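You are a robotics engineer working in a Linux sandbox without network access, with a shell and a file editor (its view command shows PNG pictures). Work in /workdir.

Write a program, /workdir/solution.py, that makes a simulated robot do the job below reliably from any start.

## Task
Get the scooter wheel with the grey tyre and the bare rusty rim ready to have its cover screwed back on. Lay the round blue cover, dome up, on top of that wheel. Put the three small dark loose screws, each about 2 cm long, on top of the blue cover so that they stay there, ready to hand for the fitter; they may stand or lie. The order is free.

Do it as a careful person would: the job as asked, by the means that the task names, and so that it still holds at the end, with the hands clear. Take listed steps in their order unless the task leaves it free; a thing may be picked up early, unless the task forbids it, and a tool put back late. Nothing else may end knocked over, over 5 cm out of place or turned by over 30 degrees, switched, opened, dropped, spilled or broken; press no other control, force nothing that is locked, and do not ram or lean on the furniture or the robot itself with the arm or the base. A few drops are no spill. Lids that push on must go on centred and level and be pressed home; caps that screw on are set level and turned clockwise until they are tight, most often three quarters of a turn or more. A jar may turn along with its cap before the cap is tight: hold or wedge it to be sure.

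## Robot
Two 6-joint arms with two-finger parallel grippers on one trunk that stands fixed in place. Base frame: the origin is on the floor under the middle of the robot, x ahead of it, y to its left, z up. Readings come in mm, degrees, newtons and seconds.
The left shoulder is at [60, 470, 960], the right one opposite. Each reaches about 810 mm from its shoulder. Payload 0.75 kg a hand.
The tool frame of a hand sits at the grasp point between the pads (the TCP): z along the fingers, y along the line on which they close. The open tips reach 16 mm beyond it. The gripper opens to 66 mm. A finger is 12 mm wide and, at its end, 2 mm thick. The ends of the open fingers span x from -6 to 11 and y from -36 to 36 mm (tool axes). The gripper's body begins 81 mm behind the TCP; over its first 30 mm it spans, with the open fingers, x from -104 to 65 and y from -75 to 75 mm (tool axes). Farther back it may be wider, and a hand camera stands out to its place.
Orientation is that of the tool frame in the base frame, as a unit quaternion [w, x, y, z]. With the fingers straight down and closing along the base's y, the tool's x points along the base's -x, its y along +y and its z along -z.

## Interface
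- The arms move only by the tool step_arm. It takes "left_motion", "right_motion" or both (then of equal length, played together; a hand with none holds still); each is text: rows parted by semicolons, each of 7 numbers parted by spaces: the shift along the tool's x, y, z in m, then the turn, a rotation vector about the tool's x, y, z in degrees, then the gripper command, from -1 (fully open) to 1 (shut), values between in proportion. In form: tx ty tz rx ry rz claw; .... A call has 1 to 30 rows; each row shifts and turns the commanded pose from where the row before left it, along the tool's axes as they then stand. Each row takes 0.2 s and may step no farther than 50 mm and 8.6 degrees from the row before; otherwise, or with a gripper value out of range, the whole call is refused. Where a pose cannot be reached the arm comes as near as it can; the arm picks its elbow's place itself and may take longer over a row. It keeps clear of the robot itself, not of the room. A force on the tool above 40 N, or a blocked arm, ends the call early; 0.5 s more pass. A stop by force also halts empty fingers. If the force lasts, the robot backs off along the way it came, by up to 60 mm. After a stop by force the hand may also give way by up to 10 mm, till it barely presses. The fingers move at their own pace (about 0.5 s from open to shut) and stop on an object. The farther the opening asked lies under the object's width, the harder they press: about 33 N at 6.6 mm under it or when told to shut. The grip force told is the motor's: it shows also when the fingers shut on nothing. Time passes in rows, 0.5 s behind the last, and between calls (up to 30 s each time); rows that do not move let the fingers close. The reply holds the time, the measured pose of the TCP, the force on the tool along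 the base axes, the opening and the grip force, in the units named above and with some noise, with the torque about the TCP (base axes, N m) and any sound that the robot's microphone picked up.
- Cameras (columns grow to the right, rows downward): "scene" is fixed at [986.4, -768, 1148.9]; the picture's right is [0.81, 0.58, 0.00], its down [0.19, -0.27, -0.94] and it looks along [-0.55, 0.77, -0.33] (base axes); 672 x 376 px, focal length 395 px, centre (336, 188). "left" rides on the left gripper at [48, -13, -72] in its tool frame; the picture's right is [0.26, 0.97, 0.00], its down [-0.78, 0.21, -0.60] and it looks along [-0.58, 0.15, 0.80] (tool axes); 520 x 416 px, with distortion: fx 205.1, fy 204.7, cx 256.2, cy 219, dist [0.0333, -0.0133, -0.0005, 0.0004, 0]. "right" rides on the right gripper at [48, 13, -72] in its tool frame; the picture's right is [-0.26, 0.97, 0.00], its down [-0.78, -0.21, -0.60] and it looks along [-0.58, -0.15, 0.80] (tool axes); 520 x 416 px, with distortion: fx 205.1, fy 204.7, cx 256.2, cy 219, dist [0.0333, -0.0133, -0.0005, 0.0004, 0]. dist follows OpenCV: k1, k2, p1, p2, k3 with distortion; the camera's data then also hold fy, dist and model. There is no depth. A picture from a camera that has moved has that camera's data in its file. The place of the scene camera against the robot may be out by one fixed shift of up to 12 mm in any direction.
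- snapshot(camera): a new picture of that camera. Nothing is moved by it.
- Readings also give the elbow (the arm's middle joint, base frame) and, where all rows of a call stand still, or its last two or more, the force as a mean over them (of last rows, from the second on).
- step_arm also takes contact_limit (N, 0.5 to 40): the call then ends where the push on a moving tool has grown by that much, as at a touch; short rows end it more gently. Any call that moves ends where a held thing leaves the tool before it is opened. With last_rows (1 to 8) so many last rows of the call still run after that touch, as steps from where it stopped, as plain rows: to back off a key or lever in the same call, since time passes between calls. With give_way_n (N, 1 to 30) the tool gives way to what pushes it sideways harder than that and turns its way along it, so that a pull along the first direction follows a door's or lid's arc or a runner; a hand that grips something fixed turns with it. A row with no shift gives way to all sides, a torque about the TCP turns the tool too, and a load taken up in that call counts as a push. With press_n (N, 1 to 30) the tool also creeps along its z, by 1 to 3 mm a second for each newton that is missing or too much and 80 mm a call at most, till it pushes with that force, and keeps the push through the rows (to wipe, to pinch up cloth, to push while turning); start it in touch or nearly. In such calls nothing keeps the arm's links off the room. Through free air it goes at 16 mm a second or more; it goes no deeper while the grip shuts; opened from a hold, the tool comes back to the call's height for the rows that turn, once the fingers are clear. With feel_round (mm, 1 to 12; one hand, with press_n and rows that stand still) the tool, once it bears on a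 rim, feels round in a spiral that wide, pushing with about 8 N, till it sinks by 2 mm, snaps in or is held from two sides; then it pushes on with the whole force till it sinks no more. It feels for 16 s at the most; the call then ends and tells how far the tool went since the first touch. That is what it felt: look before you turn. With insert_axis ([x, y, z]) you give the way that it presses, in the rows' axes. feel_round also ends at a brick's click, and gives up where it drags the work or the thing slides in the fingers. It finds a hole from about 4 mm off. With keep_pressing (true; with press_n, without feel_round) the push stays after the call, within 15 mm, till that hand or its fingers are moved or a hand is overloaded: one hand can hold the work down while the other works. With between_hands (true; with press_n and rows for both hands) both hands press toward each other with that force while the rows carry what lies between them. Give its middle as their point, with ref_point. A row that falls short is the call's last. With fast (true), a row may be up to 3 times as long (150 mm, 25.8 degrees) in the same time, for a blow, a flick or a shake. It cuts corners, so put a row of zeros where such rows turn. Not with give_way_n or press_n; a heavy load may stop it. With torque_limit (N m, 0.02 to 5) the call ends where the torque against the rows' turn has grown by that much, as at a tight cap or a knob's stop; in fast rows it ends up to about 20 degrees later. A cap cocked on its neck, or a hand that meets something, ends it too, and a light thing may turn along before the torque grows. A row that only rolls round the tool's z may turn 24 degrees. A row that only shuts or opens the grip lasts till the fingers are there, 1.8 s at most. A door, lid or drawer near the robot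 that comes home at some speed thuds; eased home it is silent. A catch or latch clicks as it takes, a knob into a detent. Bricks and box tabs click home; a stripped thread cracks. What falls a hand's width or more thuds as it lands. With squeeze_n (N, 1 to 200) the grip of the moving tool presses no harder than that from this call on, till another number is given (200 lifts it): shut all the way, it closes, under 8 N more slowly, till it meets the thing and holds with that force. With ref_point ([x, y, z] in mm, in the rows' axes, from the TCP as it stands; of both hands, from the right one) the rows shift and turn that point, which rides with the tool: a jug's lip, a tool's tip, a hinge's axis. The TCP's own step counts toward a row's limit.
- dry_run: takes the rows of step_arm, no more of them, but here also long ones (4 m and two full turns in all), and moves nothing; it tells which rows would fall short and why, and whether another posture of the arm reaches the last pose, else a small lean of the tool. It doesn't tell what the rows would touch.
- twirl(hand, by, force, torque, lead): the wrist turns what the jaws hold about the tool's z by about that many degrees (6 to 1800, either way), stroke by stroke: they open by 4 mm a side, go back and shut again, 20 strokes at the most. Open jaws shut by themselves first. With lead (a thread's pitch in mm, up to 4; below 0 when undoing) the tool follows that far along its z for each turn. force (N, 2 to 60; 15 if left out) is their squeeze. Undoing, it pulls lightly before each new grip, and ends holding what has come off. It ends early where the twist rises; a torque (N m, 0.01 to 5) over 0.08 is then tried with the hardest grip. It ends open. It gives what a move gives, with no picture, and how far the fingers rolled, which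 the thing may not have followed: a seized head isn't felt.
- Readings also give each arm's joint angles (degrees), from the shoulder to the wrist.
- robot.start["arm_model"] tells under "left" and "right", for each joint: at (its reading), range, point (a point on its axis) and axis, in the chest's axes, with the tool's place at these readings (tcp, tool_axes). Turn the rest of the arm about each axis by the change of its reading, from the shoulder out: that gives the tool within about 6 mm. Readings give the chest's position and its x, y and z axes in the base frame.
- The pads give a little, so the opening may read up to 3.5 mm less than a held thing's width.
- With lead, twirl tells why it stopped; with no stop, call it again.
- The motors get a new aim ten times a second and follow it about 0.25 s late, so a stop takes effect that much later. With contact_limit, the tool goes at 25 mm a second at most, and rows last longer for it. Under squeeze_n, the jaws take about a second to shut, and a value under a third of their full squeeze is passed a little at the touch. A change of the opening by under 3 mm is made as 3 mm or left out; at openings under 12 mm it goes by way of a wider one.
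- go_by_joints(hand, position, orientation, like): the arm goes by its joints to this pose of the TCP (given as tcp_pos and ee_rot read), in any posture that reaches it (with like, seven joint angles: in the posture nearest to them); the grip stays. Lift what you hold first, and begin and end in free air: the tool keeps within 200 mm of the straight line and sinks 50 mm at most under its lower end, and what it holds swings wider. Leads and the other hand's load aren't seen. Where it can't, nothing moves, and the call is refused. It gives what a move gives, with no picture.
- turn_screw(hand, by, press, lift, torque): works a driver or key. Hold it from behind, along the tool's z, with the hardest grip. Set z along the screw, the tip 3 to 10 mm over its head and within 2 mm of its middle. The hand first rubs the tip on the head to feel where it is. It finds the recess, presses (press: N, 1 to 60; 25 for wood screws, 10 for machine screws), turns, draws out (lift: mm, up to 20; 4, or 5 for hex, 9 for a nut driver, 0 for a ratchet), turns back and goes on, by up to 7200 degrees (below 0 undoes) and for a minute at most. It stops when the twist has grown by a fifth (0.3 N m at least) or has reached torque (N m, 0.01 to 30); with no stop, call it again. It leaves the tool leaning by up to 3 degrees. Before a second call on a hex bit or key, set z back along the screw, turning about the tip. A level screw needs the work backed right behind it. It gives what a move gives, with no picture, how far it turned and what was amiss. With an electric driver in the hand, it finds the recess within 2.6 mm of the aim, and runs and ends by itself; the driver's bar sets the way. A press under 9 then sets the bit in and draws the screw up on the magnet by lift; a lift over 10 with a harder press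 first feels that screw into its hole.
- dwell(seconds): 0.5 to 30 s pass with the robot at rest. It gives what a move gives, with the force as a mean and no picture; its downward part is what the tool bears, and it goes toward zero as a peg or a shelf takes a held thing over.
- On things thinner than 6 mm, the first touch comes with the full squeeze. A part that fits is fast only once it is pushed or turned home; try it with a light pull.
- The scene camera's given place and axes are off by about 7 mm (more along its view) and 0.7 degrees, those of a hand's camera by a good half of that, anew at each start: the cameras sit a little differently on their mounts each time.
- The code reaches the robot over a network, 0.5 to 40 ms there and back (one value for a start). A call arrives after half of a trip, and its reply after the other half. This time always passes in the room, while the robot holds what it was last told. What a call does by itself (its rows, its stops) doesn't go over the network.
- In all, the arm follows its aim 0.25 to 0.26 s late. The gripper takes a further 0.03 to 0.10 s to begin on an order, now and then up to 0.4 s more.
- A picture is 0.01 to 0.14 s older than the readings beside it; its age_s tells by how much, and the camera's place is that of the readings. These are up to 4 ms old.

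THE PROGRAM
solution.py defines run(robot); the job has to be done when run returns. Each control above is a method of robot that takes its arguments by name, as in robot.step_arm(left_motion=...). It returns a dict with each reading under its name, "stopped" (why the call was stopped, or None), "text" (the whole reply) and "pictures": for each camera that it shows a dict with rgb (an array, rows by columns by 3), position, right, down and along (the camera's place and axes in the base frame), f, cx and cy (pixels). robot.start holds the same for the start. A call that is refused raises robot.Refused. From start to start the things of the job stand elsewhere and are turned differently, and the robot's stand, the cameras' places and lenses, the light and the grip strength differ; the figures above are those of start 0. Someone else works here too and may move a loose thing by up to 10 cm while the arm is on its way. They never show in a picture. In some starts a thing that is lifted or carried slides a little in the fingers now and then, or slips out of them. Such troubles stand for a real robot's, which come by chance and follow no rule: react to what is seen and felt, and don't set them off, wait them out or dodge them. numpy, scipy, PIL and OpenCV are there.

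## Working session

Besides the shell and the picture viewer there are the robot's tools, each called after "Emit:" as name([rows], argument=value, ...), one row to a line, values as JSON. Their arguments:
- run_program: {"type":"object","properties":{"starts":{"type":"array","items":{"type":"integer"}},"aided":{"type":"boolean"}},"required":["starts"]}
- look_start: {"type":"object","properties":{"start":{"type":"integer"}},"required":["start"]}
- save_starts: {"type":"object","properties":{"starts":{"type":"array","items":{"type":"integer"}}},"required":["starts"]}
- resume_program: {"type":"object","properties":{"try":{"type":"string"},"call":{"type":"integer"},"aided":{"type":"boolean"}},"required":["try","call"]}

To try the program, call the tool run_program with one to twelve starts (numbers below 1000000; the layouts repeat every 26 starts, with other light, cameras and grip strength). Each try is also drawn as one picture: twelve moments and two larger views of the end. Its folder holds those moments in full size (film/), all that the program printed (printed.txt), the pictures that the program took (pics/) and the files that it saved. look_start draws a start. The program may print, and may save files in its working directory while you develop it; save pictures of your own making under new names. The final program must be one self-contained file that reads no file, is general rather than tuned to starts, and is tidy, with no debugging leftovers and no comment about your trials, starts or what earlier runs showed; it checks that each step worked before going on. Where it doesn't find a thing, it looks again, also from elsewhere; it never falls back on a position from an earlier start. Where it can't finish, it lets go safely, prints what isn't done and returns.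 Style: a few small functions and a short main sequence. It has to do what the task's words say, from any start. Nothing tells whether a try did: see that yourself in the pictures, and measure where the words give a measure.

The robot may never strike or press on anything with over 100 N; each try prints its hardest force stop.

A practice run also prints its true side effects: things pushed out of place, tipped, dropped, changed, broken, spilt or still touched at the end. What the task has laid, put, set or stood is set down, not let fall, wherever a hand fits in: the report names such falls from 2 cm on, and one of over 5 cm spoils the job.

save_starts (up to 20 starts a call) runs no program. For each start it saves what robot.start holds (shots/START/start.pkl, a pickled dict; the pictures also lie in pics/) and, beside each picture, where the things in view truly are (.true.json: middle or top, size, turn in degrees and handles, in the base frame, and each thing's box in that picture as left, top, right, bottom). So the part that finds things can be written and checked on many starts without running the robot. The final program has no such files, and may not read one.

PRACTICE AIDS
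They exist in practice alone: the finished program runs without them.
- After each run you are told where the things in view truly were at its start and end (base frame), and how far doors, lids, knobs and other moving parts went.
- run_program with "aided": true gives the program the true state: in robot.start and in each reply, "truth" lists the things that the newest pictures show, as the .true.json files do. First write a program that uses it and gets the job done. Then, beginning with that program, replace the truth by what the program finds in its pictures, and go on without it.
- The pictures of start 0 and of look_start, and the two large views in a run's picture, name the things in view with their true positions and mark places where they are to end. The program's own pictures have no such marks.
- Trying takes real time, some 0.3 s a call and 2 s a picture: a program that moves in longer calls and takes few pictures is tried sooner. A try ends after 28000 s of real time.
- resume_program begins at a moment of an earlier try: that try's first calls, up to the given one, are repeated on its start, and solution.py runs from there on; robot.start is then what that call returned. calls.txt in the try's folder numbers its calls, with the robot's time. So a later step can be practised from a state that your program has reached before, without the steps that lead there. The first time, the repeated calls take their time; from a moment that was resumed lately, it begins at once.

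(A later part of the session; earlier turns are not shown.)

Emit:
run_program(starts=[9,2,3,5,7,8], aided=true)

```text
start 9: the program ran to its end; ended at 481 s after 306 calls; force stops 0; side effects: none; picture: runs/014_start9/film.png
truly, at the start (base frame, mm): wheel cover middle [500.0, 240.0, 901.0], turned -90.0 degrees; scooter wheel middle [470.0, -70.0, 767.0], turned -90.0 degrees; cover screw middle [490.0, -378.0, 730.0], turned -66.0 degrees; cover screw middle [407.0, -314.0, 730.0], turned 104.0 degrees; cover screw middle [521.0, -410.0, 730.0], turned 11.0 degrees; spark plug middle [641.0, 551.0, 926.0], turned -90.0 degrees; old engine middle [686.0, 744.0, 852.0], turned -90.0 degrees
truly, at the end (base frame, mm): wheel cover middle [468.0, -67.0, 817.0], turned -78.0 degrees; scooter wheel middle [470.0, -70.0, 767.0], turned -90.0 degrees; cover screw middle [450.0, -66.0, 831.0], turned -47.0 degrees; cover screw middle [492.0, -25.0, 829.0], turned -28.0 degrees; cover screw middle [456.0, -34.0, 830.0], turned 126.0 degrees; spark plug middle [641.0, 551.0, 926.0], turned -90.0 degrees; grease tin middle [500.0, 240.0, 809.0], turned -90.0 degrees; clutch cover middle [456.0, -667.0, 740.0], turned -90.0 degrees
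truly, parts that move: wheel axle turns from 0 (shut) to 360 (open) degrees: 0 at the start, 0 to 0 on the way, 0 at the end
 4.5] [ 0.   0.  -0.  -3.2  0.3 -1.5] [502.3 248.4 891.1] 0.81 [80, 85]
left [-8.5  0.5  4.5] [-0.  -0.   0.6 -3.2  1.1 -1.5] [505.8 256.9 887.2] 0.51 [80, 78, 58]
gap 4.8 | [500, 240, 901] tilt 0
lifted 5.3 | [497, 238, 932] tilt 4
carried 5.5 0.76 | [454, -78, 920] tilt 5
held [0.6 0.3 0. ] 17.5 5.5 | [481, -78, 879] tilt 18
held [-0.6 -0.8 -1.2] 17.9 5.5 | [479, -79, 861] tilt 18
laid [ 2.   3.7 -3.6] 0.46 0.97 | [468, -67, 817] tilt 0
loose [(72, 'S', 7), (66, 'S', 10), (60, 'S', 10)]
 grasp 45 8
  hover 95 0.86 [-1.9  1.6] | [407, -314, 730] tilt 0
  hover 45 0.27 [-4.3  4. ] | [462, -337, 725] tilt 79
TROUBLE the screw is not where it was seen
on cover []
on cover []
loose [(66, 'S', 10), (60, 'S', 10)]
 grasp 13 4
  hover 95 0.8 [-0.8 -0.8] | [490, -378, 730] tilt 0
  hover 45 0.81 [-0.8  0. ] | [490, -378, 730] tilt 0
  bench -1.01 | [490, -378, 730] tilt 0
  align 0.74 [ 0.7  0.2 -8. ] | [490, -378, 730] tilt 0
  align 0.75 [ 0.5  0.1 -0.3] | [490, -378, 730] tilt 0
  grip 10.4 | [491, -378, 730] tilt 2
  down [ 2.4  1.1 -2.2] 10.4 [447.2 -56.8 825.1] | [451, -65, 835] tilt 44
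  left | [450, -66, 831] tilt 81
on cover [184]
on cover [246]
loose [(59, 'S', 10)]
 grasp 8 4
  hover 95 0.75 [-0.8 -1.3] | [521, -410, 730] tilt 0
  hover 45 0.76 [-0.8 -0.3] | [521, -410, 730] tilt 0
  bench -1.36 | [521, -410, 730] tilt 0
  align 0.67 [ 4.   2.7 -8.2] | [521, -410, 730] tilt 0
  align 0.67 [ 1.8 -2.3 -0.2] | [521, -410, 730] tilt 0
  grip 10.5 | [521, -407, 730] tilt 2
  down [ 0.8  1.7 -3.8] 10.5 [455.2 -28.8 825.1] | [458, -37, 834] tilt 44
  left | [456, -34, 830] tilt 76
on cover [188 204]
on cover [227 233]
loose []
loose [(69, 'L', 10), (41, 'L', 144)]
 grasp 138 8
  hover 95 0.86 [-5.6 -0.8] | [462, -337, 725] tilt 79
  hover 45 0.86 [ 0.  -0.3] | [462, -337, 725] tilt 79
  bench -0.99 | [462, -337, 725] tilt 79
  align 0.72 [-0.9 -1.5 -0.4] | [462, -337, 725] tilt 79
  grip 0.0 | [454, -372, 725] tilt 79
TROUBLE the fingers missed the screw
on cover [188 211]
on cover [236 230]
loose []
loose [(66, 'L', 4), (40, 'L', 199), (40, 'L', 146)]
 grasp 25 4
  hover 95 0.82 [-1.3 -0.3] | [454, -372, 725] tilt 79
  hover 45 0.79 [-0.5  0. ] | [454, -372, 725] tilt 79
  bench -0.97 | [454, -372, 725] tilt 79
  align 0.78 [ 0.8  0.7 -0.5] | [454, -372, 725] tilt 79
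  grip 10.3 | [454, -370, 725] tilt 78
  down [ 1.9  2.3 -0.6] 10.3 [483.2 -26.8 825.1] | [486, -33, 840] tilt 121
  left | [492, -25, 829] tilt 72
on cover [188 201 197]
on cover [247 227 202]

start 2: the program ran to its end; ended at 710 s after 388 calls; force stops 0; side effects: none; picture: runs/014_start2/film.png
truly, at the start (base frame, mm): wheel cover middle [500.0, 240.0, 901.0], turned -90.0 degrees; scooter wheel middle [470.0, -70.0, 767.0], turned -90.0 degrees; cover screw middle [420.0, -310.0, 730.0], turned -108.0 degrees; cover screw middle [345.0, -319.0, 730.0], turned -91.0 degrees; cover screw middle [466.0, -419.0, 730.0], turned 93.0 degrees; spark plug middle [641.0, 551.0, 926.0], turned -90.0 degrees; old engine middle [686.0, 744.0, 852.0], turned -90.0 degrees; hammer middle [786.0, -177.0, 861.0], turned -93.0 degrees; brake drum middle [712.0, -391.0, 738.0], turned -90.0 degrees
truly, at the end (base frame, mm): wheel cover middle [468.0, -68.0, 817.0], turned -78.0 degrees; scooter wheel middle [470.0, -70.0, 767.0], turned -90.0 degrees; cover screw middle [420.0, -310.0, 730.0], turned -108.0 degrees; cover screw middle [442.0, -59.0, 830.0], turned -47.0 degrees; cover screw middle [483.0, -27.0, 829.0], turned 144.0 degrees; spark plug middle [641.0, 551.0, 926.0], turned -90.0 degrees; grease tin middle [500.0, 240.0, 809.0], turned -90.0 degrees; clutch cover middle [456.0, -667.0, 740.0], turned -90.0 degrees
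truly, parts that move: wheel axle turns from 0 (shut) to 360 (open) degrees: 0 at the start, 0 to 0 on the way, 0 at the end
74, 'S', 8), (61, 'S', 8), (60, 'S', 12)]
 grasp 19 8
  hover 95 0.86 [-2.9  1.1] | [345, -319, 730] tilt 0
  hover 45 0.85 [-1.1 -0.5] | [345, -319, 730] tilt 0
  bench -2.1 | [345, -319, 730] tilt 0
  align 0.58 [-5.1 -0.6 -7.3] | [345, -319, 730] tilt 0
  align 0.64 [ 4.7 -0.8 -0.3] | [345, -319, 730] tilt 0
  align 0.66 [ 3.2  0.2 -0.3] | [345, -319, 730] tilt 0
  align 0.63 [-2.3  0.5  1.3] | [345, -319, 730] tilt 0
  align 0.63 [ 2.  -1.5  0.1] | [345, -319, 730] tilt 0
  grip 10.4 | [345, -317, 730] tilt 1
  down [ 0.4  0.1 -3.3] 10.4 [443.2 -46.8 829.1] | [448, -57, 836] tilt 40
  left | [442, -59, 830] tilt 82
on cover [177]
on cover [224]
loose [(62, 'S', 12), (58, 'S', 9)]
 grasp 9 4
  hover 95 0.79 [-0.8 -2.4] | [466, -419, 730] tilt 0
  hover 45 0.23 [-8.9 12.3] | [407, -445, 725] tilt 79
TROUBLE the screw is not where it was seen
on cover [176]
on cover [223]
loose [(58, 'S', 9)]
 grasp 45 8
  hover 95 0.72 [-1.8  0.3] | [420, -310, 730] tilt 0
  hover 45 0.69 [-1.1 -0.3] | [420, -310, 730] tilt 0
  bench 11.76 | [420, -310, 730] tilt 0
TROUBLE something is in the way of the fingers
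on cover [169]
on cover [231]
loose [(57, 'S', 9)]
loose [(59, 'L', 18), (57, 'S', 9)]
 grasp 26 4
  hover 95 0.78 [-0.5 -2.7] | [407, -445, 725] tilt 79
  hover 45 0.77 [-0.5 -0.9] | [407, -445, 725] tilt 79
  bench -2.21 | [407, -445, 725] tilt 79
  align 0.84 [ 2.3 -1.8 -0.6] | [407, -445, 725] tilt 79
  align 0.75 [1.3 1.3 0.1] | [407, -445, 725] tilt 79
  grip 10.4 | [407, -446, 725] tilt 78
  down [ 0.2  1.8 -3.4] 10.4 [477.2 -24.8 829.1] | [482, -35, 835] tilt 34
  left | [483, -28, 829] tilt 84
on cover [181 122]
on cover [235 143]
loose [(56, 'S', 8)]
loose [(56, 'S', 8), (38, 'L', 161)]
loose [(53, 'S', 8)]
loose [(53, 'S', 8), (38, 'L', 161)]
 grasp 45 8
  hover 95 0.74 [-2.1  1.6] | [420, -310, 730] tilt 0
  hover 45 0.67 [-0.5 -0.8] | [420, -310, 730] tilt 0
  bench 11.43 | [420, -310, 730] tilt 0
TROUBLE something is in the way of the fingers
on cover [176 136]
on cover [229 146]
loose [(62, 'S', 8)]
loose [(62, 'S', 8), (40, 'L', 164)]
loose [(60, 'S', 8)]
loose [(60, 'S', 8), (40, 'L', 164)]
 grasp 45 8
  hover 95 0.74 [-3.5  1.6] | [420, -310, 730] tilt 0
  hover 45 0.7 [-0.8 -0.8] | [420, -310, 730] tilt 0
  bench 11.04 | [420, -310, 730] tilt 0
TROUBLE something is in the way of the fingers
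on cover [191 140]
on cover [228 137]
loose [(57, 'S', 9)]
loose [(57, 'S', 9)]
loose []
loose []
Not done: only 2 of the three screws are seen on the cover

start 3: the program ran to its end; ended at 327 s after 234 calls; force stops 0; side effects: none; picture: runs/014_start3/film.png
truly, at the start (base frame, mm): wheel cover middle [550.0, 340.0, 901.0], turned -90.0 degrees; scooter wheel middle [520.0, 30.0, 767.0], turned -90.0 degrees; cover screw middle [464.0, -218.0, 730.0], turned -165.0 degrees; cover screw middle [432.0, -213.0, 730.0], turned -40.0 degrees; cover screw middle [522.0, -285.0, 730.0], turned 138.0 degrees; spark plug middle [691.0, 651.0, 926.0], turned -90.0 degrees; old engine middle [736.0, 844.0, 852.0], turned -90.0 degrees
truly, at the end (base frame, mm): wheel cover middle [517.0, 32.0, 817.0], turned -69.0 degrees; scooter wheel middle [520.0, 30.0, 767.0], turned -90.0 degrees; cover screw middle [498.0, 58.0, 830.0], turned -157.0 degrees; cover screw middle [499.0, 23.0, 831.0], turned -34.0 degrees; grease tin middle [550.0, 340.0, 809.0], turned -90.0 degrees; clutch cover middle [506.0, -567.0, 740.0], turned -90.0 degrees; spark plug middle [691.0, 651.0, 926.0], turned -90.0 degrees; clutch bell middle [509.0, -686.0, 740.0], turned -90.0 degrees
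truly, parts that move: wheel axle turns from 0 (shut) to 360 (open) degrees: 0 at the start, 0 to 0 on the way, 0 at the end
right [-2.1 -2.3 -5.5] [-0.   0.2  0.   2.1 -0.8 -2.9] [517.3  36.3 809.4] 0.75 [86, 75, 100]
left [-8.5  0.7  4.6] [ 0.   0.   0.  -0.5 -0.7  3.1] [554.6 342.3 893.4] 0.82 [79, 90]
left [-8.5  0.7  4.6] [-0.   0.   0.6 -0.3 -0.2  1.8] [554.9 347.9 888.5] 0.52 [73, 74, 50]
gap 4.7 | [550, 340, 901] tilt 0
lifted 5.5 | [550, 337, 930] tilt 5
carried 5.5 0.72 | [512, 27, 921] tilt 5
held [-0.2  0.8 -0.1] 17.8 5.5 | [531, 24, 879] tilt 18
held [-0.8 -0.4 -0. ] 18.1 5.5 | [531, 23, 862] tilt 18
laid [ 2.1  3.7 -4.6] 0.56 0.99 | [517, 32, 817] tilt 0
loose [(73, 'S', 6), (70, 'S', 6), (65, 'S', 7)]
 grasp 25 8
  hover 95 0.86 [-1.9  0.3] | [432, -213, 730] tilt 0
  hover 45 0.86 [-0.5 -0.5] | [432, -213, 730] tilt 0
  bench -0.64 | [432, -213, 730] tilt 0
  align 0.81 [ 1.5  0.4 -8.2] | [432, -213, 730] tilt 0
  align 0.8 [1.5 1.9 0.3] | [432, -213, 730] tilt 0
  grip 10.5 | [433, -213, 730] tilt 1
  down [ 1.6  0.5 -1.6] 10.5 [497.4  34.  827.4] | [500, 28, 836] tilt 40
  left | [499, 23, 831] tilt 82
on cover [171]
on cover [215]
loose [(70, 'S', 6), (66, 'S', 7)]
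 grasp 42 8
  hover 95 0.83 [-1.9  0.8] | [464, -218, 730] tilt 0
  hover 45 0.85 [-0.3 -0.5] | [464, -218, 730] tilt 0
  bench -0.55 | [464, -218, 730] tilt 0
  align 0.59 [-0.5 -0.4 -7.9] | [464, -218, 730] tilt 0
  align 0.68 [-1.1 -0.9 -0.5] | [464, -218, 730] tilt 0
  grip 10.5 | [464, -217, 730] tilt 2
  down [ 0.3  1.4 -3.8] 10.5 [499.4  62.  827.4] | [501, 58, 835] tilt 42
  left | [498, 58, 830] tilt 75
on cover [174 193]
on cover [209 226]
loose [(65, 'S', 7)]
 grasp 22 4
  hover 95 0.87 [-1.1  0. ] | [522, -285, 730] tilt 0
  hover 45 0.86 [-0.5 -0.3] | [522, -285, 730] tilt 0
  bench -0.85 | [522, -285, 730] tilt 0
  align 0.69 [-2.7 -0.1 -7.8] | [522, -285, 730] tilt 0
  align 0.66 [ 0.5 -0.1 -0.8] | [522, -285, 730] tilt 0
  grip 10.1 | [523, -285, 730] tilt 1
  down [ 0.9  2.  -3.1] 10.1 [529.4  70.  827.4] | [531, 65, 835] tilt 44
  left | [531, 66, 830] tilt 76
on cover [169 197 189]
on cover [227 226 212]

start 5: the program ran to its end; ended at 330 s after 238 calls; force stops 0; side effects: none; picture: runs/014_start5/film.png
truly, at the start (base frame, mm): wheel cover middle [550.0, 340.0, 901.0], turned -90.0 degrees; scooter wheel middle [520.0, 30.0, 767.0], turned -90.0 degrees; cover screw middle [474.0, -223.0, 730.0], turned -5.0 degrees; cover screw middle [381.0, -235.0, 730.0], turned -51.0 degrees; cover screw middle [546.0, -300.0, 730.0], turned -104.0 degrees; spark plug middle [691.0, 651.0, 926.0], turned -90.0 degrees; old engine middle [736.0, 844.0, 852.0], turned -90.0 degrees
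truly, at the end (base frame, mm): wheel cover middle [518.0, 32.0, 817.0], turned -68.0 degrees; scooter wheel middle [520.0, 30.0, 767.0], turned -90.0 degrees; cover screw middle [492.0, 31.0, 830.0], turned -35.0 degrees; cover screw middle [506.0, 67.0, 829.0], turned -37.0 degrees; cover screw middle [533.0, 66.0, 830.0], turned -49.0 degrees; grease tin middle [550.0, 340.0, 809.0], turned -90.0 degrees; clutch cover middle [506.0, -567.0, 740.0], turned -90.0 degrees; spark plug middle [691.0, 651.0, 926.0], turned -90.0 degrees; clutch bell middle [509.0, -687.0, 740.0], turned -90.0 degrees
truly, parts that move: wheel axle turns from 0 (shut) to 360 (open) degrees: 0 at the start, 0 to 0 on the way, 0 at the end
right [ 0.7 -0.4 -3.7] [ 0.   0.1  0.   0.3  1.  -2.4] [518.8  30.6 810.9] 0.73 [89, 74, 89]
left [-9.   0.7  4.8] [0.  0.  0.  0.6 1.8 0.4] [543.2 334.1 893.3] 0.82 [82, 88]
left [-9.   0.7  4.8] [-0.  -0.   0.8  0.5  2.4  0.4] [543.9 342.4 885.3] 0.57 [80, 80, 55]
gap 4.2 | [549, 341, 902] tilt 3
lifted 6.1 | [549, 340, 916] tilt 9
carried 6.2 0.76 | [527, 28, 907] tilt 9
held [-1.   1.4  1.2] 18.0 6.2 | [531, 25, 881] tilt 18
held [ 0.6  0.5 -0.5] 18.2 6.2 | [533, 24, 862] tilt 18
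laid [ 1.2  2.9 -3.1] 0.43 0.97 | [518, 32, 817] tilt 0
loose [(69, 'S', 0), (68, 'S', 0), (51, 'S', 2)]
 grasp 41 8
  hover 95 0.83 [-1.3  1.1] | [474, -223, 730] tilt 0
  hover 45 0.83 [-0.8 -0.5] | [474, -223, 730] tilt 0
  bench -1.56 | [474, -223, 730] tilt 0
  align 0.68 [-0.5 -0.4 -8. ] | [474, -223, 730] tilt 0
  align 0.78 [0.5 0.9 0.9] | [474, -223, 730] tilt 0
  grip 10.7 | [475, -224, 730] tilt 2
  down [-1.3  0.4 -2.2] 10.7 [495.9  33.5 828.9] | [496, 34, 836] tilt 41
  left | [492, 31, 830] tilt 83
on cover [157]
on cover [227]
loose [(69, 'S', 1), (52, 'S', 2)]
 grasp 36 8
  hover 95 0.87 [0.  0.3] | [546, -300, 730] tilt 0
  hover 45 0.85 [-0.5  0. ] | [381, -235, 730] tilt 0
  bench -1.32 | [381, -235, 730] tilt 0
  align 0.79 [ 0.8 -1.1 -8.1] | [381, -235, 730] tilt 0
  align 0.84 [0.8 0.4 0.4] | [381, -235, 730] tilt 0
  grip 10.7 | [382, -236, 730] tilt 0
  down [ 1.   2.8 -3.7] 10.7 [505.9  63.5 828.9] | [508, 66, 834] tilt 41
  left | [506, 67, 829] tilt 76
on cover [135 168]
on cover [233 226]
loose [(54, 'S', 2)]
 grasp 20 4
  hover 95 0.74 [-0.3 -1.3] | [546, -300, 730] tilt 0
  hover 45 0.78 [ 0.  -0.5] | [546, -300, 730] tilt 0
  bench -1.6 | [546, -300, 730] tilt 0
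  align 0.72 [ 0.2  0.3 -8. ] | [546, -300, 730] tilt 0
  align 0.62 [ 0.8  0.2 -0.9] | [546, -300, 730] tilt 0
  grip 10.3 | [546, -300, 730] tilt 1
  down [-0.6  0.1 -3.2] 10.5 [531.9  65.5 828.9] | [533, 65, 835] tilt 44
  left | [533, 66, 830] tilt 76
on cover [154 175 169]
on cover [219 220 179]

start 7: the program ran to its end; ended at 327 s after 232 calls; force stops 0; side effects: none; picture: runs/014_start7/film.png
truly, at the start (base frame, mm): wheel cover middle [550.0, 340.0, 901.0], turned -90.0 degrees; scooter wheel middle [520.0, 30.0, 767.0], turned -90.0 degrees; cover screw middle [516.0, -233.0, 730.0], turned 141.0 degrees; cover screw middle [442.0, -210.0, 730.0], turned -170.0 degrees; cover screw middle [592.0, -287.0, 730.0], turned 142.0 degrees; spark plug middle [691.0, 651.0, 926.0], turned -90.0 degrees; old engine middle [736.0, 844.0, 852.0], turned -90.0 degrees
truly, at the end (base frame, mm): wheel cover middle [518.0, 33.0, 817.0], turned -69.0 degrees; scooter wheel middle [520.0, 30.0, 767.0], turned -90.0 degrees; cover screw middle [506.0, 64.0, 830.0], turned 148.0 degrees; cover screw middle [497.0, 31.0, 830.0], turned 169.0 degrees; cover screw middle [532.0, 65.0, 831.0], turned -166.0 degrees; grease tin middle [550.0, 340.0, 809.0], turned -90.0 degrees; clutch cover middle [506.0, -567.0, 740.0], turned -90.0 degrees; spark plug middle [691.0, 651.0, 926.0], turned -90.0 degrees; clutch bell middle [509.0, -686.0, 740.0], turned -90.0 degrees
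truly, parts that move: wheel axle turns from 0 (shut) to 360 (open) degrees: 0 at the start, 0 to 0 on the way, 0 at the end
right [-3.2  1.2 -0.1] [-0.   0.4  0.  -0.9  1.   0.1] [519.1  28.7 809.2] 0.74 [86, 74, 92]
left [-6.1 -0.5 -2.9] [ 0.   0.   0.   2.8 -1.4  1.1] [553.1 328.  893.3] 0.78 [76, 85]
left [-6.1 -0.5 -2.9] [-0.  -0.   0.8  2.8 -0.6  0.5] [556.1 337.8 884.6] 0.57 [80, 81, 53]
gap 5.0 | [550, 340, 901] tilt 0
lifted 5.6 | [549, 339, 929] tilt 5
carried 5.6 0.7 | [519, 30, 922] tilt 6
held [-0.4  0.2  0.4] 17.8 5.6 | [531, 24, 880] tilt 18
held [-0.1  0.3  0.4] 18.1 5.9 | [532, 24, 863] tilt 18
laid [ 1.6  3.2 -3.1] 0.47 0.93 | [518, 33, 817] tilt 0
loose [(70, 'S', 2), (68, 'S', 1), (67, 'S', 1)]
 grasp 34 8
  hover 95 0.86 [-0.8  1.6] | [442, -210, 730] tilt 0
  hover 45 0.81 [-0.5 -0.3] | [442, -210, 730] tilt 0
  bench -1.2 | [442, -210, 730] tilt 0
  align 0.53 [-0.9 -0.2 -7.9] | [442, -210, 730] tilt 0
  align 0.66 [-0.2 -0.2  0.7] | [442, -210, 730] tilt 0
  grip 10.6 | [443, -210, 730] tilt 0
  down [-0.1 -0.4 -1.8] 10.6 [498.7  31.9 827.2] | [500, 33, 836] tilt 41
  left | [497, 31, 830] tilt 82
on cover [161]
on cover [240]
loose [(68, 'S', 1), (67, 'S', 1)]
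 grasp 47 8
  hover 95 0.82 [-0.8  0.3] | [516, -233, 730] tilt 0
  hover 45 0.78 [-0.3  0. ] | [516, -233, 730] tilt 0
  bench -1.83 | [516, -233, 730] tilt 0
  align 0.6 [-0.6 -0.2 -8. ] | [516, -233, 730] tilt 0
  align 0.62 [-0.   0.3 -0. ] | [516, -233, 730] tilt 0
  grip 10.6 | [518, -234, 730] tilt 1
  down [ 1.6  2.5 -1.9] 10.6 [504.7  59.9 827.2] | [507, 63, 835] tilt 41
  left | [506, 64, 830] tilt 75
on cover [173 199]
on cover [210 222]
loose [(67, 'S', 1)]
 grasp 19 4
  hover 95 0.84 [-0.8 -0.3] | [592, -287, 730] tilt 0
  hover 45 0.79 [-1.1  0. ] | [592, -287, 730] tilt 0
  bench -2.86 | [592, -287, 730] tilt 0
  align 0.71 [-2.  -1.  -7.8] | [592, -287, 730] tilt 0
  align 0.77 [-1.1  0.7  0.3] | [592, -287, 730] tilt 0
  grip 10.6 | [592, -288, 730] tilt 1
  down [-0.6 -0.4 -3.7] 10.6 [532.7  63.9 827.2] | [532, 64, 834] tilt 46
  left | [532, 65, 831] tilt 75
on cover [166 219 200]
on cover [226 234 175]

start 8: the program ran to its end; ended at 329 s after 239 calls; force stops 0; side effects: none; picture: runs/014_start8/film.png
truly, at the start (base frame, mm): wheel cover middle [550.0, 290.0, 901.0], turned -90.0 degrees; scooter wheel middle [520.0, -20.0, 767.0], turned -90.0 degrees; cover screw middle [499.0, -310.0, 730.0], turned 95.0 degrees; cover screw middle [449.0, -332.0, 730.0], turned -154.0 degrees; cover screw middle [639.0, -358.0, 730.0], turned -125.0 degrees; spark plug middle [691.0, 601.0, 926.0], turned -90.0 degrees; old engine middle [736.0, 794.0, 852.0], turned -90.0 degrees
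truly, at the end (base frame, mm): wheel cover middle [521.0, -17.0, 817.0], turned -73.0 degrees; scooter wheel middle [520.0, -20.0, 767.0], turned -90.0 degrees; cover screw middle [500.0, -14.0, 831.0], turned -75.0 degrees; grease tin middle [550.0, 290.0, 809.0], turned -90.0 degrees; spark plug middle [691.0, 601.0, 926.0], turned -90.0 degrees; clutch cover middle [506.0, -617.0, 740.0], turned -90.0 degrees
truly, parts that move: wheel axle turns from 0 (shut) to 360 (open) degrees: 0 at the start, 0 to 0 on the way, 0 at the end
right [-2.1 -1.3 -2.5] [-0.   0.6  0.   0.6 -3.5 -1.1] [530.8 -17.2 808.4] 0.74 [90, 73, 87]
left [-10.2  -0.8   1.3] [-0.   0.1 -0.  -0.3  0.9  0.8] [547.6 287.3 893.3] 0.78 [79, 81]
left [-10.2  -0.8   1.3] [-0.  -0.   1.3 -0.3  1.3  0.2] [549.4 299.1 883.6] 0.56 [88, 86, 54]
gap 5.1 | [550, 289, 902] tilt 1
lifted 5.8 | [546, 288, 931] tilt 5
carried 6.4 0.74 | [533, -29, 911] tilt 10
held [0.5 0.3 2.7] 17.8 6.4 | [531, -27, 882] tilt 18
held [-0.1  0.5 -1.9] 18.2 6.4 | [531, -27, 861] tilt 18
laid [ 2.6  4.  -2.6] 0.32 0.93 | [521, -17, 817] tilt 0
loose [(72, 'S', 13), (68, 'S', 14), (68, 'S', 14)]
 grasp 19 4
  hover 95 0.88 [-1.1 -0.3] | [449, -332, 730] tilt 0
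  hover 45 0.82 [-1.1 -0.3] | [449, -332, 730] tilt 0
  bench -1.64 | [449, -332, 730] tilt 0
  align 0.63 [-0.9  0.6 -7.9] | [449, -332, 730] tilt 0
  align 0.71 [-1.3 -0.2 -0.7] | [449, -332, 730] tilt 0
  grip 10.2 | [450, -332, 730] tilt 0
  down [ 0.2  0.9 -1.3] 10.2 [513.3 -11.2 826.4] | [502, -13, 835] tilt 45
  left | [500, -14, 831] tilt 81
on cover [192]
on cover [248]
loose [(69, 'S', 14), (68, 'S', 14)]
 grasp 11 16
  hover 95 0.74 [-2.4 -2.4] | [639, -358, 730] tilt 0
  hover 45 0.77 [-0.3  0.3] | [639, -358, 730] tilt 0
  bench -2.29 | [639, -358, 730] tilt 0
  align 0.76 [-0.9  1.8 -8. ] | [639, -358, 730] tilt 0
  align 0.76 [ 0.1  2.3 -0.4] | [639, -358, 730] tilt 0
  grip 10.6 | [639, -361, 730] tilt 1
  down [ 2.4  0.2 -2.4] 10.6 [523.3  18.8 826.4] | [514, 16, 835] tilt 32
  left | [500, -14, 831] tilt 81
on cover [181 186]
on cover [240 148]
loose [(68, 'S', 14)]
 grasp 20 8
  hover 95 0.82 [-2.4 -0.8] | [499, -310, 730] tilt 0
  hover 45 0.87 [-0.5  0.3] | [499, -310, 730] tilt 0
  bench -1.81 | [499, -310, 730] tilt 0
  align 0.66 [-0.1 -1.5 -8. ] | [499, -310, 730] tilt 0
  align 0.81 [ 0.9  0.7 -0.9] | [499, -310, 730] tilt 0
  grip 10.2 | [500, -310, 730] tilt 1
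  down [ 1.3  0.3 -0.7] 10.2 [511.3 -39.2 826.4] | [500, -42, 835] tilt 41
  left | [496, -46, 829] tilt 85
on cover [184 185 190]
on cover [241 246 151]
```

```bash
cd /workdir; ls; cat build.sh; wc -l src/*.py dev/spy.py; cat src/a_motion.py
```

```text
__pycache__
build.sh
dev
pics
runs
shots
solution.py
src
src_old1
start0
#!/bin/bash
cd /workdir; cat src/[a-y]*.py $1 dev/spy.py > solution.py; python -m py_compile solution.py
  218 src/a_motion.py
  125 src/b_vision.py
   82 src/c_hand.py
  144 src/d_cover.py
  157 src/e_screws.py
  131 src/f_fetch.py
   36 dev/spy.py
  893 total
from contextlib import suppress
from copy import copy
from dataclasses import dataclass, replace
from functools import lru_cache

import cv2
import numpy as np
from scipy.optimize import least_squares, minimize
from scipy.spatial.transform import Rotation

UP = np.array([0.0, 0.0, 1.0])
DOWNWARD = [0, 0, 90, 0, 60, 0]  # joint angles of a posture with the fingers down
SIDEWAYS = [0, 20, 130, -50, -60, 90]  # and of one with the fingers level, one over the other


class Trouble(Exception):
    """A step could not be done."""


def check(condition, trouble):
    if not condition:
        raise Trouble(trouble)


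def unit(v):
    return v / np.linalg.norm(v, axis=-1, keepdims=True)


def turn(vector):
    """Rotation matrix of a rotation vector in degrees."""
    return Rotation.from_rotvec(vector, degrees=True).as_matrix()


def turn_vector(matrix):
    return Rotation.from_matrix(matrix).as_rotvec(degrees=True)


def heading(yaw):
    return np.array([np.cos(np.radians(yaw)), np.sin(np.radians(yaw)), 0.0])


def yaw_of(v):
    return np.degrees(np.arctan2(v[1], v[0]))


def attitude(yaw, lean=0.0, roll=0.0):
    """Tool axes with the fingers leaning from straight down toward the heading yaw."""
    return turn([0, 0, yaw]) @ turn([0, -lean, 0]) @ np.diag([-1.0, 1.0, -1.0]) @ turn([0, 0, roll])


class Arm:
    """One arm: its kinematics, and moves that make up for the friction in its joints."""

    JOINTS = [0, 1, 3, 4, 5, 6]
    # Degrees by which each joint stands beyond its command when it rises and when it falls.
    LAG = np.array([[-0.12, 0.3, 0.0, -0.1, -0.15, -0.1], [0.14, 2.2, 0.6, 0.1, 0.3, 0.1]])

    def __init__(self, robot, side):
        self.robot, self.side, self.reply = robot, side, robot.start
        model, chest = robot.start["arm_model"][side], np.array(robot.start["chest position"])
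        self.rest, self.limits, points, axes = (np.array(model[k])[self.JOINTS] for k in ("at", "range", "point", "axis"))
        self.points, self.axes, self.shoulder = points + chest, unit(axes), points[1] + chest
        self.tool = np.array(model["tcp"]) + chest, Rotation.from_matrix(np.transpose(model["tool_axes"])).as_matrix()
        self.lag, self.opening, self.aim = self.LAG.copy(), 66.0, self.rest - self.LAG.mean(0)
        self.offset = np.zeros(6)  # true joint angles less their readings

    def read(self, name):
        return np.array(self.reply[f"{self.side}_{name}"])

    def forward(self, q, offset=None):
        """Place and axes of the tool at the joint readings q, and their Jacobian."""
        angles = q - self.rest + (self.offset if offset is None else offset)
        R, t, axes, points = np.eye(3), np.zeros(3), [], []
        for axis, point, Q in zip(self.axes, self.points, turn(self.axes * angles[:, None])):
            axes.append(R @ axis)
            points.append(R @ point + t)
            t, R = t + R @ (point - Q @ point), R @ Q
        p = R @ self.tool[0] + t
        return p, R @ self.tool[1], np.vstack([np.radians(np.cross(axes, p - points)).T, np.transpose(axes)])

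    def inverse(self, p, R, seed, offset=None):
        """Joint readings near seed for a pose, and whether they reach it."""
        q = np.array(seed, float)
        for _ in range(60):
            here, axes, jacobian = self.forward(q, offset)
            miss = np.r_[p - here, turn_vector(R @ axes.T)]
            if np.abs(miss[:3]).max() < 0.02 and np.abs(miss[3:]).max() < 0.1:
                return q, True
            step = np.linalg.solve(jacobian.T @ jacobian + 0.003 * np.eye(6), jacobian.T @ miss)
            q = np.clip(q + step * min(1, 15 / (np.abs(step).max() + 1e-9)), self.limits[:, 0] + 3, self.limits[:, 1] - 3)
        return q, np.abs(miss[:3]).max() < 0.3 and np.abs(miss[3:]).max() < 1

    def solve(self, p, R, seed):
        q, reached = self.inverse(p, R, seed)
        check(reached, f"the {self.side} hand cannot reach {p.round()}")
        return q

    def reaches(self, p, R):
        """Whether a pose is in reach, with the wrist well bent."""
        q, reached = self.inverse(p, R, DOWNWARD)
        return reached and q[4] > 15 and abs(q[3]) < 95

    def joints(self):
        axes = Rotation.from_quat(np.roll(self.read("ee_rot"), -1)).as_matrix()
        return self.inverse(self.read("tcp_pos"), axes, self.read("joint angles")[self.JOINTS], 0)[0]

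    def pose(self):
        return self.forward(self.joints())[:2]

    def arrive(self, reply, aim):
        self.reply = reply
        self.aim = self.joints() if reply["stopped"] else aim
        check(not reply["stopped"], reply["stopped"])

    def send(self, aims):
        """Command the joint angles, one set a row, in halves where a step is too long."""
        aims, rows, at = list(aims), [], self.aim
        while aims:
            (was, axes, _), (p, R, _) = self.forward(at, 0), self.forward(aims[0], 0)
            shift, swing = axes.T @ (p - was), turn_vector(axes.T @ R)
            if np.linalg.norm(shift) > 48 or np.linalg.norm(swing) > 8.3:
                aims.insert(0, (at + aims[0]) / 2)
                continue
            rows.append(" ".join(f"{v:.6f}" for v in (*shift / 1000, *swing, 1 - self.opening / 33)))
            at = aims.pop(0)
            if len(rows) == 30 or not aims:
                self.arrive(self.robot.step_arm(**{self.side + "_motion": ";".join(rows)}), at)
                rows = []

    def follow(self, poses, learn=True):
        """Lead the tool through closely spaced poses, each joint commanded ahead by its lag."""
        q = turned = self.joints()
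        lag, way, aims = q - self.aim, np.full(6, -1), []
        for p, R in poses:
            q = self.solve(p, R, q) if len(aims) == len(poses) - 1 else self.inverse(p, R, q)[0]
            moving = np.abs(q - turned) > 0.06
            way, turned = np.where(moving, q < turned, way), np.where(moving, q, turned)
            lag = np.where(way >= 0, self.lag[way, range(6)], lag)
            aims.append(q - lag)
        self.send(aims + aims[-1:])
        now = self.joints()
        for j in np.flatnonzero((way >= 0) & learn):
            nominal = self.LAG[way[j], j]
            self.lag[way[j], j] = np.clip(lag[j] + 0.6 * (now[j] - q[j]), nominal - 1.5, nominal + 1.5)

    def move(self, p, R=None, pace=20.0, learn=True):
        """Straight move, by at most pace mm a row."""
        here, axes = self.pose()
        swing = np.zeros(3) if R is None else turn_vector(axes.T @ R)
        count = int(np.ceil(max(np.linalg.norm(p - here) / pace, np.linalg.norm(swing) / min(4, pace / 3), 1)))
        shares = np.arange(1, count + 1) / count
        shares = np.r_[shares[:-1], 1 - 0.4 / count, 1 - 0.1 / count, 1] if count > 1 else shares
        self.follow([(here + s * (p - here), axes @ turn(s * swing)) for s in shares], learn)

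    def settle(self, p, R, within=1.0, pace=20.0):
        """Move, and correct until the tool is within that many mm."""
        for _ in range(8):
            self.move(p, R, pace)
            if np.linalg.norm(self.pose()[0] - p) < within:
                break

    def nudge(self, shift, rows):
        """Shift the command itself evenly, so that joints which are under way go on without a jerk."""
        p, R, _ = self.forward(self.aim)
        step = self.solve(p + shift, R, self.aim) - self.aim
        self.send([self.aim + step * min(1, k / rows) for k in range(1, rows + 2)])

    def sink(self, p, R):
        """Come down the last few mm to p, without turning back."""
        self.move(p + UP, R, pace=2, learn=False)
        for _ in range(4):
            if self.pose()[0][2] < p[2] + 1:
                break
            self.nudge(np.clip(p - self.pose()[0], -3, 3) * [0.5, 0.5, 1], 2)

    def touch_down(self, p, R, depth=36):
        """Come down to p and on until something holds the tool up, then take the load off again."""
        self.move(p, R, pace=3, learn=False)
        heights, lag, free = [np.inf, self.pose()[0][2]], self.joints() - self.aim, self.read("contact_force")[2]
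        for _ in range(0, depth, 3):
            self.nudge(-3 * UP, 3)
            heights.append(self.pose()[0][2])
            pressed = self.read("contact_force")[2] > free + 6
            if heights[-3] - heights[-1] < 2 or (pressed and heights[-2] - heights[-1] < 2):
                return self.send([(self.aim + self.joints() - lag) / 2, self.joints() - lag])
        raise Trouble(f"the {self.side} hand feels nothing under it")

    def jump(self, p, R, seed):
        """Go through free air by the joints, into the posture nearest to seed."""
        aim = self.solve(p, R, seed) - self.lag.mean(0)
        p, R, _ = self.forward(aim, 0)
        self.arrive(self.robot.go_by_joints(hand=self.side, position=p.tolist(), like=np.insert(aim, 2, 0).tolist(),
                                            orientation=np.roll(Rotation.from_matrix(R).as_quat(), 1).tolist()), aim)

    def grip(self, opening, rows=4):
        """Set the fingers to an opening in mm."""
        self.opening = opening
        self.send([self.aim] * rows)

    def holds(self):
        return self.opening == 0 and 2 < self.read("finger_gap") < 25

    def rise(self, height):
        p = self.pose()[0]
        self.move(p + max(height - p[2], 0) * UP)

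    def let_go(self):
        """Set down whatever the fingers hold, open them and draw them back."""
        p, R = self.pose()
        if self.holds():
            with suppress(Trouble):
                self.touch_down(p - 4 * UP, R, 200)
        self.grip(max(self.opening, 30))
        self.move(self.pose()[0] - 50 * R[:, 2], R, pace=8)

    def park(self):
        self.rise(self.shoulder[2] + 20)
        self.jump(self.shoulder + [300, 0, 120], attitude(0), DOWNWARD)
```

```bash
cd /workdir; cat src/b_vision.py src/c_hand.py
```

```text
class View:
    """A picture with the place and axes of its camera."""

    def __init__(self, picture):
        self.rgb = picture["rgb"].astype(np.float32)
        self.origin = np.array(picture["position"], float)
        self.axes = Rotation.from_matrix(np.transpose([picture[k] for k in ("right", "down", "along")])).as_matrix()
        self.focal = np.array([picture["f"], picture.get("fy", picture["f"])])
        self.centre = np.array([picture["cx"], picture["cy"]])
        self.dist = np.array(picture.get("dist", np.zeros(5)), float)

    def project(self, points):
        """Pixels of points; far outside the picture for those behind the camera."""
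        v = (points - self.origin) @ self.axes
        n = v[..., :2] / np.maximum(v[..., 2:], 1e-3)
        r2 = np.minimum((n ** 2).sum(-1, keepdims=True), 3)
        return np.clip(n * (1 + self.dist[0] * r2 + self.dist[1] * r2 ** 2) * self.focal + self.centre, -1e4, 1e4)

    def rays(self, pixels):
        bent = n = (pixels - self.centre) / self.focal
        for _ in range(5):
            r2 = (n ** 2).sum(-1, keepdims=True)
            n = bent / (1 + self.dist[0] * r2 + self.dist[1] * r2 ** 2)
        return unit(np.concatenate([n, np.ones_like(r2)], -1) @ self.axes.T)

    def blanked(self, outlines):
        """The view with NaN for what lies within these convex outlines."""
        hidden, view = np.zeros(self.rgb.shape[:2], np.uint8), copy(self)
        for pixels in filter(len, outlines):
            cv2.fillConvexPoly(hidden, cv2.convexHull(pixels.round().astype(np.int32)), 1)
        view.rgb = np.where(cv2.dilate(hidden, np.ones((5, 5)))[..., None] > 0, np.float32(np.nan), self.rgb)
        return view


def sample(image, pixels):
    """Values of an image at a grid of pixels; NaN outside it."""
    return cv2.remap(image, pixels.astype(np.float32), None, cv2.INTER_LINEAR, borderValue=(np.nan,) * 3)


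def level_grid(middle, half, pitch):
    """Level square of points round a middle."""
    steps = np.arange(-round(half / pitch), round(half / pitch) + 1) * pitch
    return middle + np.stack([*np.meshgrid(steps, steps), np.zeros((len(steps),) * 2)], -1)


def blueness(rgb):
    return np.clip((rgb[..., 2] - rgb[..., 0]) / 150, 0, 1)


def rustiness(rgb):
    return np.clip(4 * (rgb[..., 0] - rgb[..., 2]) / (rgb[..., 0] + rgb[..., 2] + 40), -1, 1)


@dataclass
class Disc:
    """A round thing, seen by its outline: shade is greater inside the outline than outside."""

    name: str
    radius: float
    shade: object
    centre: np.ndarray = None
    normal: np.ndarray = None
    support: float = 0.0

    def outline(self, count=120):
        a = unit(np.cross([0, 1, 0], self.normal))
        angles = np.linspace(0, 2 * np.pi, count, endpoint=False)[:, None]
        return self.centre + self.radius * (np.cos(angles) * a + np.sin(angles) * np.cross(self.normal, a))

    def tilt(self):
        return np.degrees(np.arccos(self.normal[2]))


def search_disc(view, disc):
    """The level place in front of the robot where a picture is most like the disc."""
    shade, best = disc.shade(view.rgb), (-np.inf, None)
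    r = np.linalg.norm(level_grid(0, disc.radius + 36, 6), axis=-1) - disc.radius
    inside, outside = (r < -4) & (r > -30), (r > 4) & (r < 36)
    kernel = inside / inside.sum() - outside / outside.sum()
    for z in range(720, 960, 12):
        grid = level_grid([550, 0, z], 750, 6)
        score = cv2.filter2D(np.nan_to_num(sample(shade, view.project(grid))), -1, kernel)
        best = max(best, (score.max(), grid.reshape(-1, 3)[score.argmax()]), key=lambda b: b[0])
    return replace(disc, centre=best[1], normal=UP)


def trace_outline(view, disc, reach):
    """Where the shade falls off within reach mm of the disc's outline: numbers of its points, pixels and normals."""
    points = disc.outline()
    pixels = view.project(points)
    along = unit(np.roll(pixels, -1, 0) - np.roll(pixels, 1, 0) + 1e-9)
    out = along[:, ::-1] * [1, -1] * np.sign((view.origin - disc.centre) @ disc.normal) * -1
    half = np.clip(reach * view.focal[0] / np.linalg.norm(points - view.origin, axis=1), 2.5, 40)[:, None]
    steps = np.arange(-42, 42.1, 0.5)
    profile = sample(disc.shade(view.rgb), pixels[:, None] + steps[:, None] * out[:, None])
    fall = np.nan_to_num(np.roll(profile, 3, 1) - np.roll(profile, -3, 1)) * (np.abs(steps) <= half)
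    weight = np.maximum(fall - 0.6 * fall.max(1, keepdims=True), 0) * (np.abs(steps - steps[fall.argmax(1), None]) < 2.6)
    good = np.flatnonzero(fall.max(1) > 0.22)
    shift = (weight[good] @ steps / weight[good].sum(1))[:, None]
    return good, pixels[good] + shift * out[good], out[good]


def outline_misses(view, disc, trace):
    numbers, pixels, normals = trace
    return ((view.project(disc.outline()[numbers]) - pixels) * normals).sum(1)


def fit_disc(view, disc, reach=25.0, play=5.0):
    """Fit a disc to a picture, starting reach mm and play degrees off at most."""
    def shifted(x):
        return replace(disc, centre=disc.centre + x[:3], normal=turn([x[3], x[4], 0]) @ disc.normal)

    x = np.zeros(5)
    for share in (1, 0.6, 0.3, 0.15, 0.1):
        trace = trace_outline(view, shifted(x), reach * share)
        x = least_squares(lambda x: np.r_[outline_misses(view, shifted(x), trace), x[:3] / (2 * reach), x[3:] / play],
                          x, loss="cauchy", f_scale=max(0.5, 3 * share)).x
    misses = outline_misses(view, shifted(x), trace)
    return replace(shifted(x), support=np.sum(np.abs(misses) < 1.0) / len(disc.outline()))


COVER = Disc("cover", 133.5, blueness)
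RIM = Disc("wheel", 138.0, rustiness)


def finger_edges(gap, length):
    """The outlines of both fingers in the tool frame, from the tips back by length: finger, corner, point."""
    tip = np.array([[4.87, gap / 2 + 2.6, 16], [4.87, gap / 2, 16], [-4.6, gap / 2, 16]])
    finger = np.vstack([tip[0] + length * np.array([0.19, 0.47, -1]), tip, tip[2] + length * np.array([-0.17, 0, -1])])
    return np.array([finger * [1, -1, 1], finger])


class Hand(Arm):
    """An arm with its camera, which it sets right by what it sees."""

    def __init__(self, robot, side):
        super().__init__(robot, side)
        p, R = self.pose()
        view = View(robot.start["pictures"][side])
        self.given_lens, self.lens_axes = (view.origin - p) @ R, R.T @ view.axes
        self.lens = self.given_lens

    def snapshot(self):
        view = View(self.robot.snapshot(camera=self.side)["pictures"][self.side])
        R = view.axes @ self.lens_axes.T
        view.joints = self.inverse(view.origin - R @ self.given_lens, R, self.joints(), 0)[0]
        view.gap = float(self.read("finger_gap"))
        return view

    def placed(self, view, offset=None):
        """The view with its camera where it truly was."""
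        p, R, _ = self.forward(view.joints, offset)
        view = copy(view)
        view.origin, view.axes = p + R @ self.lens, R @ self.lens_axes
        return view

    def in_tool(self, view):
        view = copy(view)
        view.origin, view.axes = self.lens, self.lens_axes
        return view

    def cleared(self, view):
        """The placed view with the hand's own fingers blanked out."""
        return self.placed(view).blanked(self.in_tool(view).project(finger_edges(view.gap, 55)))

    def look(self):
        return self.cleared(self.snapshot())

    def find_lens(self, views):
        """Find the camera's place on its mount from where the open fingertips show."""
        corners, view = finger_edges(views[0].gap, 18), self.in_tool(views[0])
        first, step = corners[:, [0, 2, 3]], (corners[:, [1, 3, 4]] - corners[:, [0, 2, 3]])
        points = (first + np.linspace(0.12, 0.88, 10)[:, None, None, None] * step).reshape(10, -1, 3)
        along = (unit(step) * [[[1]], [[-1]]]).reshape(-1, 3)
        grey = cv2.GaussianBlur(np.sqrt(np.mean([v.rgb for v in views], (0, 3))) / 4, (0, 0), 1)

        def contrast(shifts, width):
            moved = points - shifts.reshape(-1, 1, 1, 3)
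            pixels = view.project(moved)
            out = width * unit(view.project(moved + along) - pixels)[..., ::-1] * [1, -1]
            outside, inside = (sample(grey, (pixels + s * out).reshape(len(moved), -1, 2)) for s in (1, -1))
            return np.tanh(np.nan_to_num(outside - inside)).mean(1)

        shifts = np.stack(np.meshgrid(*[np.arange(-14, 14.1, 1.4)] * 3), -1).reshape(-1, 3)
        best = shifts[contrast(shifts, 3).argmax()]
        for scale in (0.15, 0.03):
            best = (best + scale * shifts)[contrast(best + scale * shifts, 1.2).argmax()]
        self.lens = self.lens + best

    def calibrate(self, sightings):
        """Find the joints' offsets from views of one level disc, each with the disc as fitted to it."""
        views, discs = zip(*sightings)
        traces = [trace_outline(view, disc, 3) for view, disc in sightings]
        x = np.r_[self.offset, np.mean([disc.centre for disc in discs], 0)]

        def misses(x):
            disc = replace(discs[0], centre=x[6:], normal=UP)
            return [outline_misses(self.placed(view, x[:6]), disc, trace) for view, trace in zip(views, traces)]

        for scale in (5, 1, 0.5):
            x = least_squares(lambda x: np.concatenate([*misses(x), x[:6] * [20, 20, 20, 0.5, 0.5, 0.5]]), x,
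                              loss="soft_l1", f_scale=scale).x
            disc = replace(discs[0], centre=x[6:], normal=UP)
            traces = [trace_outline(self.placed(view, x[:6]), disc, 3) for view in views]
        return x[:6], replace(disc, support=min(np.mean(np.abs(m) < 1.5) * len(m) for m in misses(x)) / len(disc.outline()))
```

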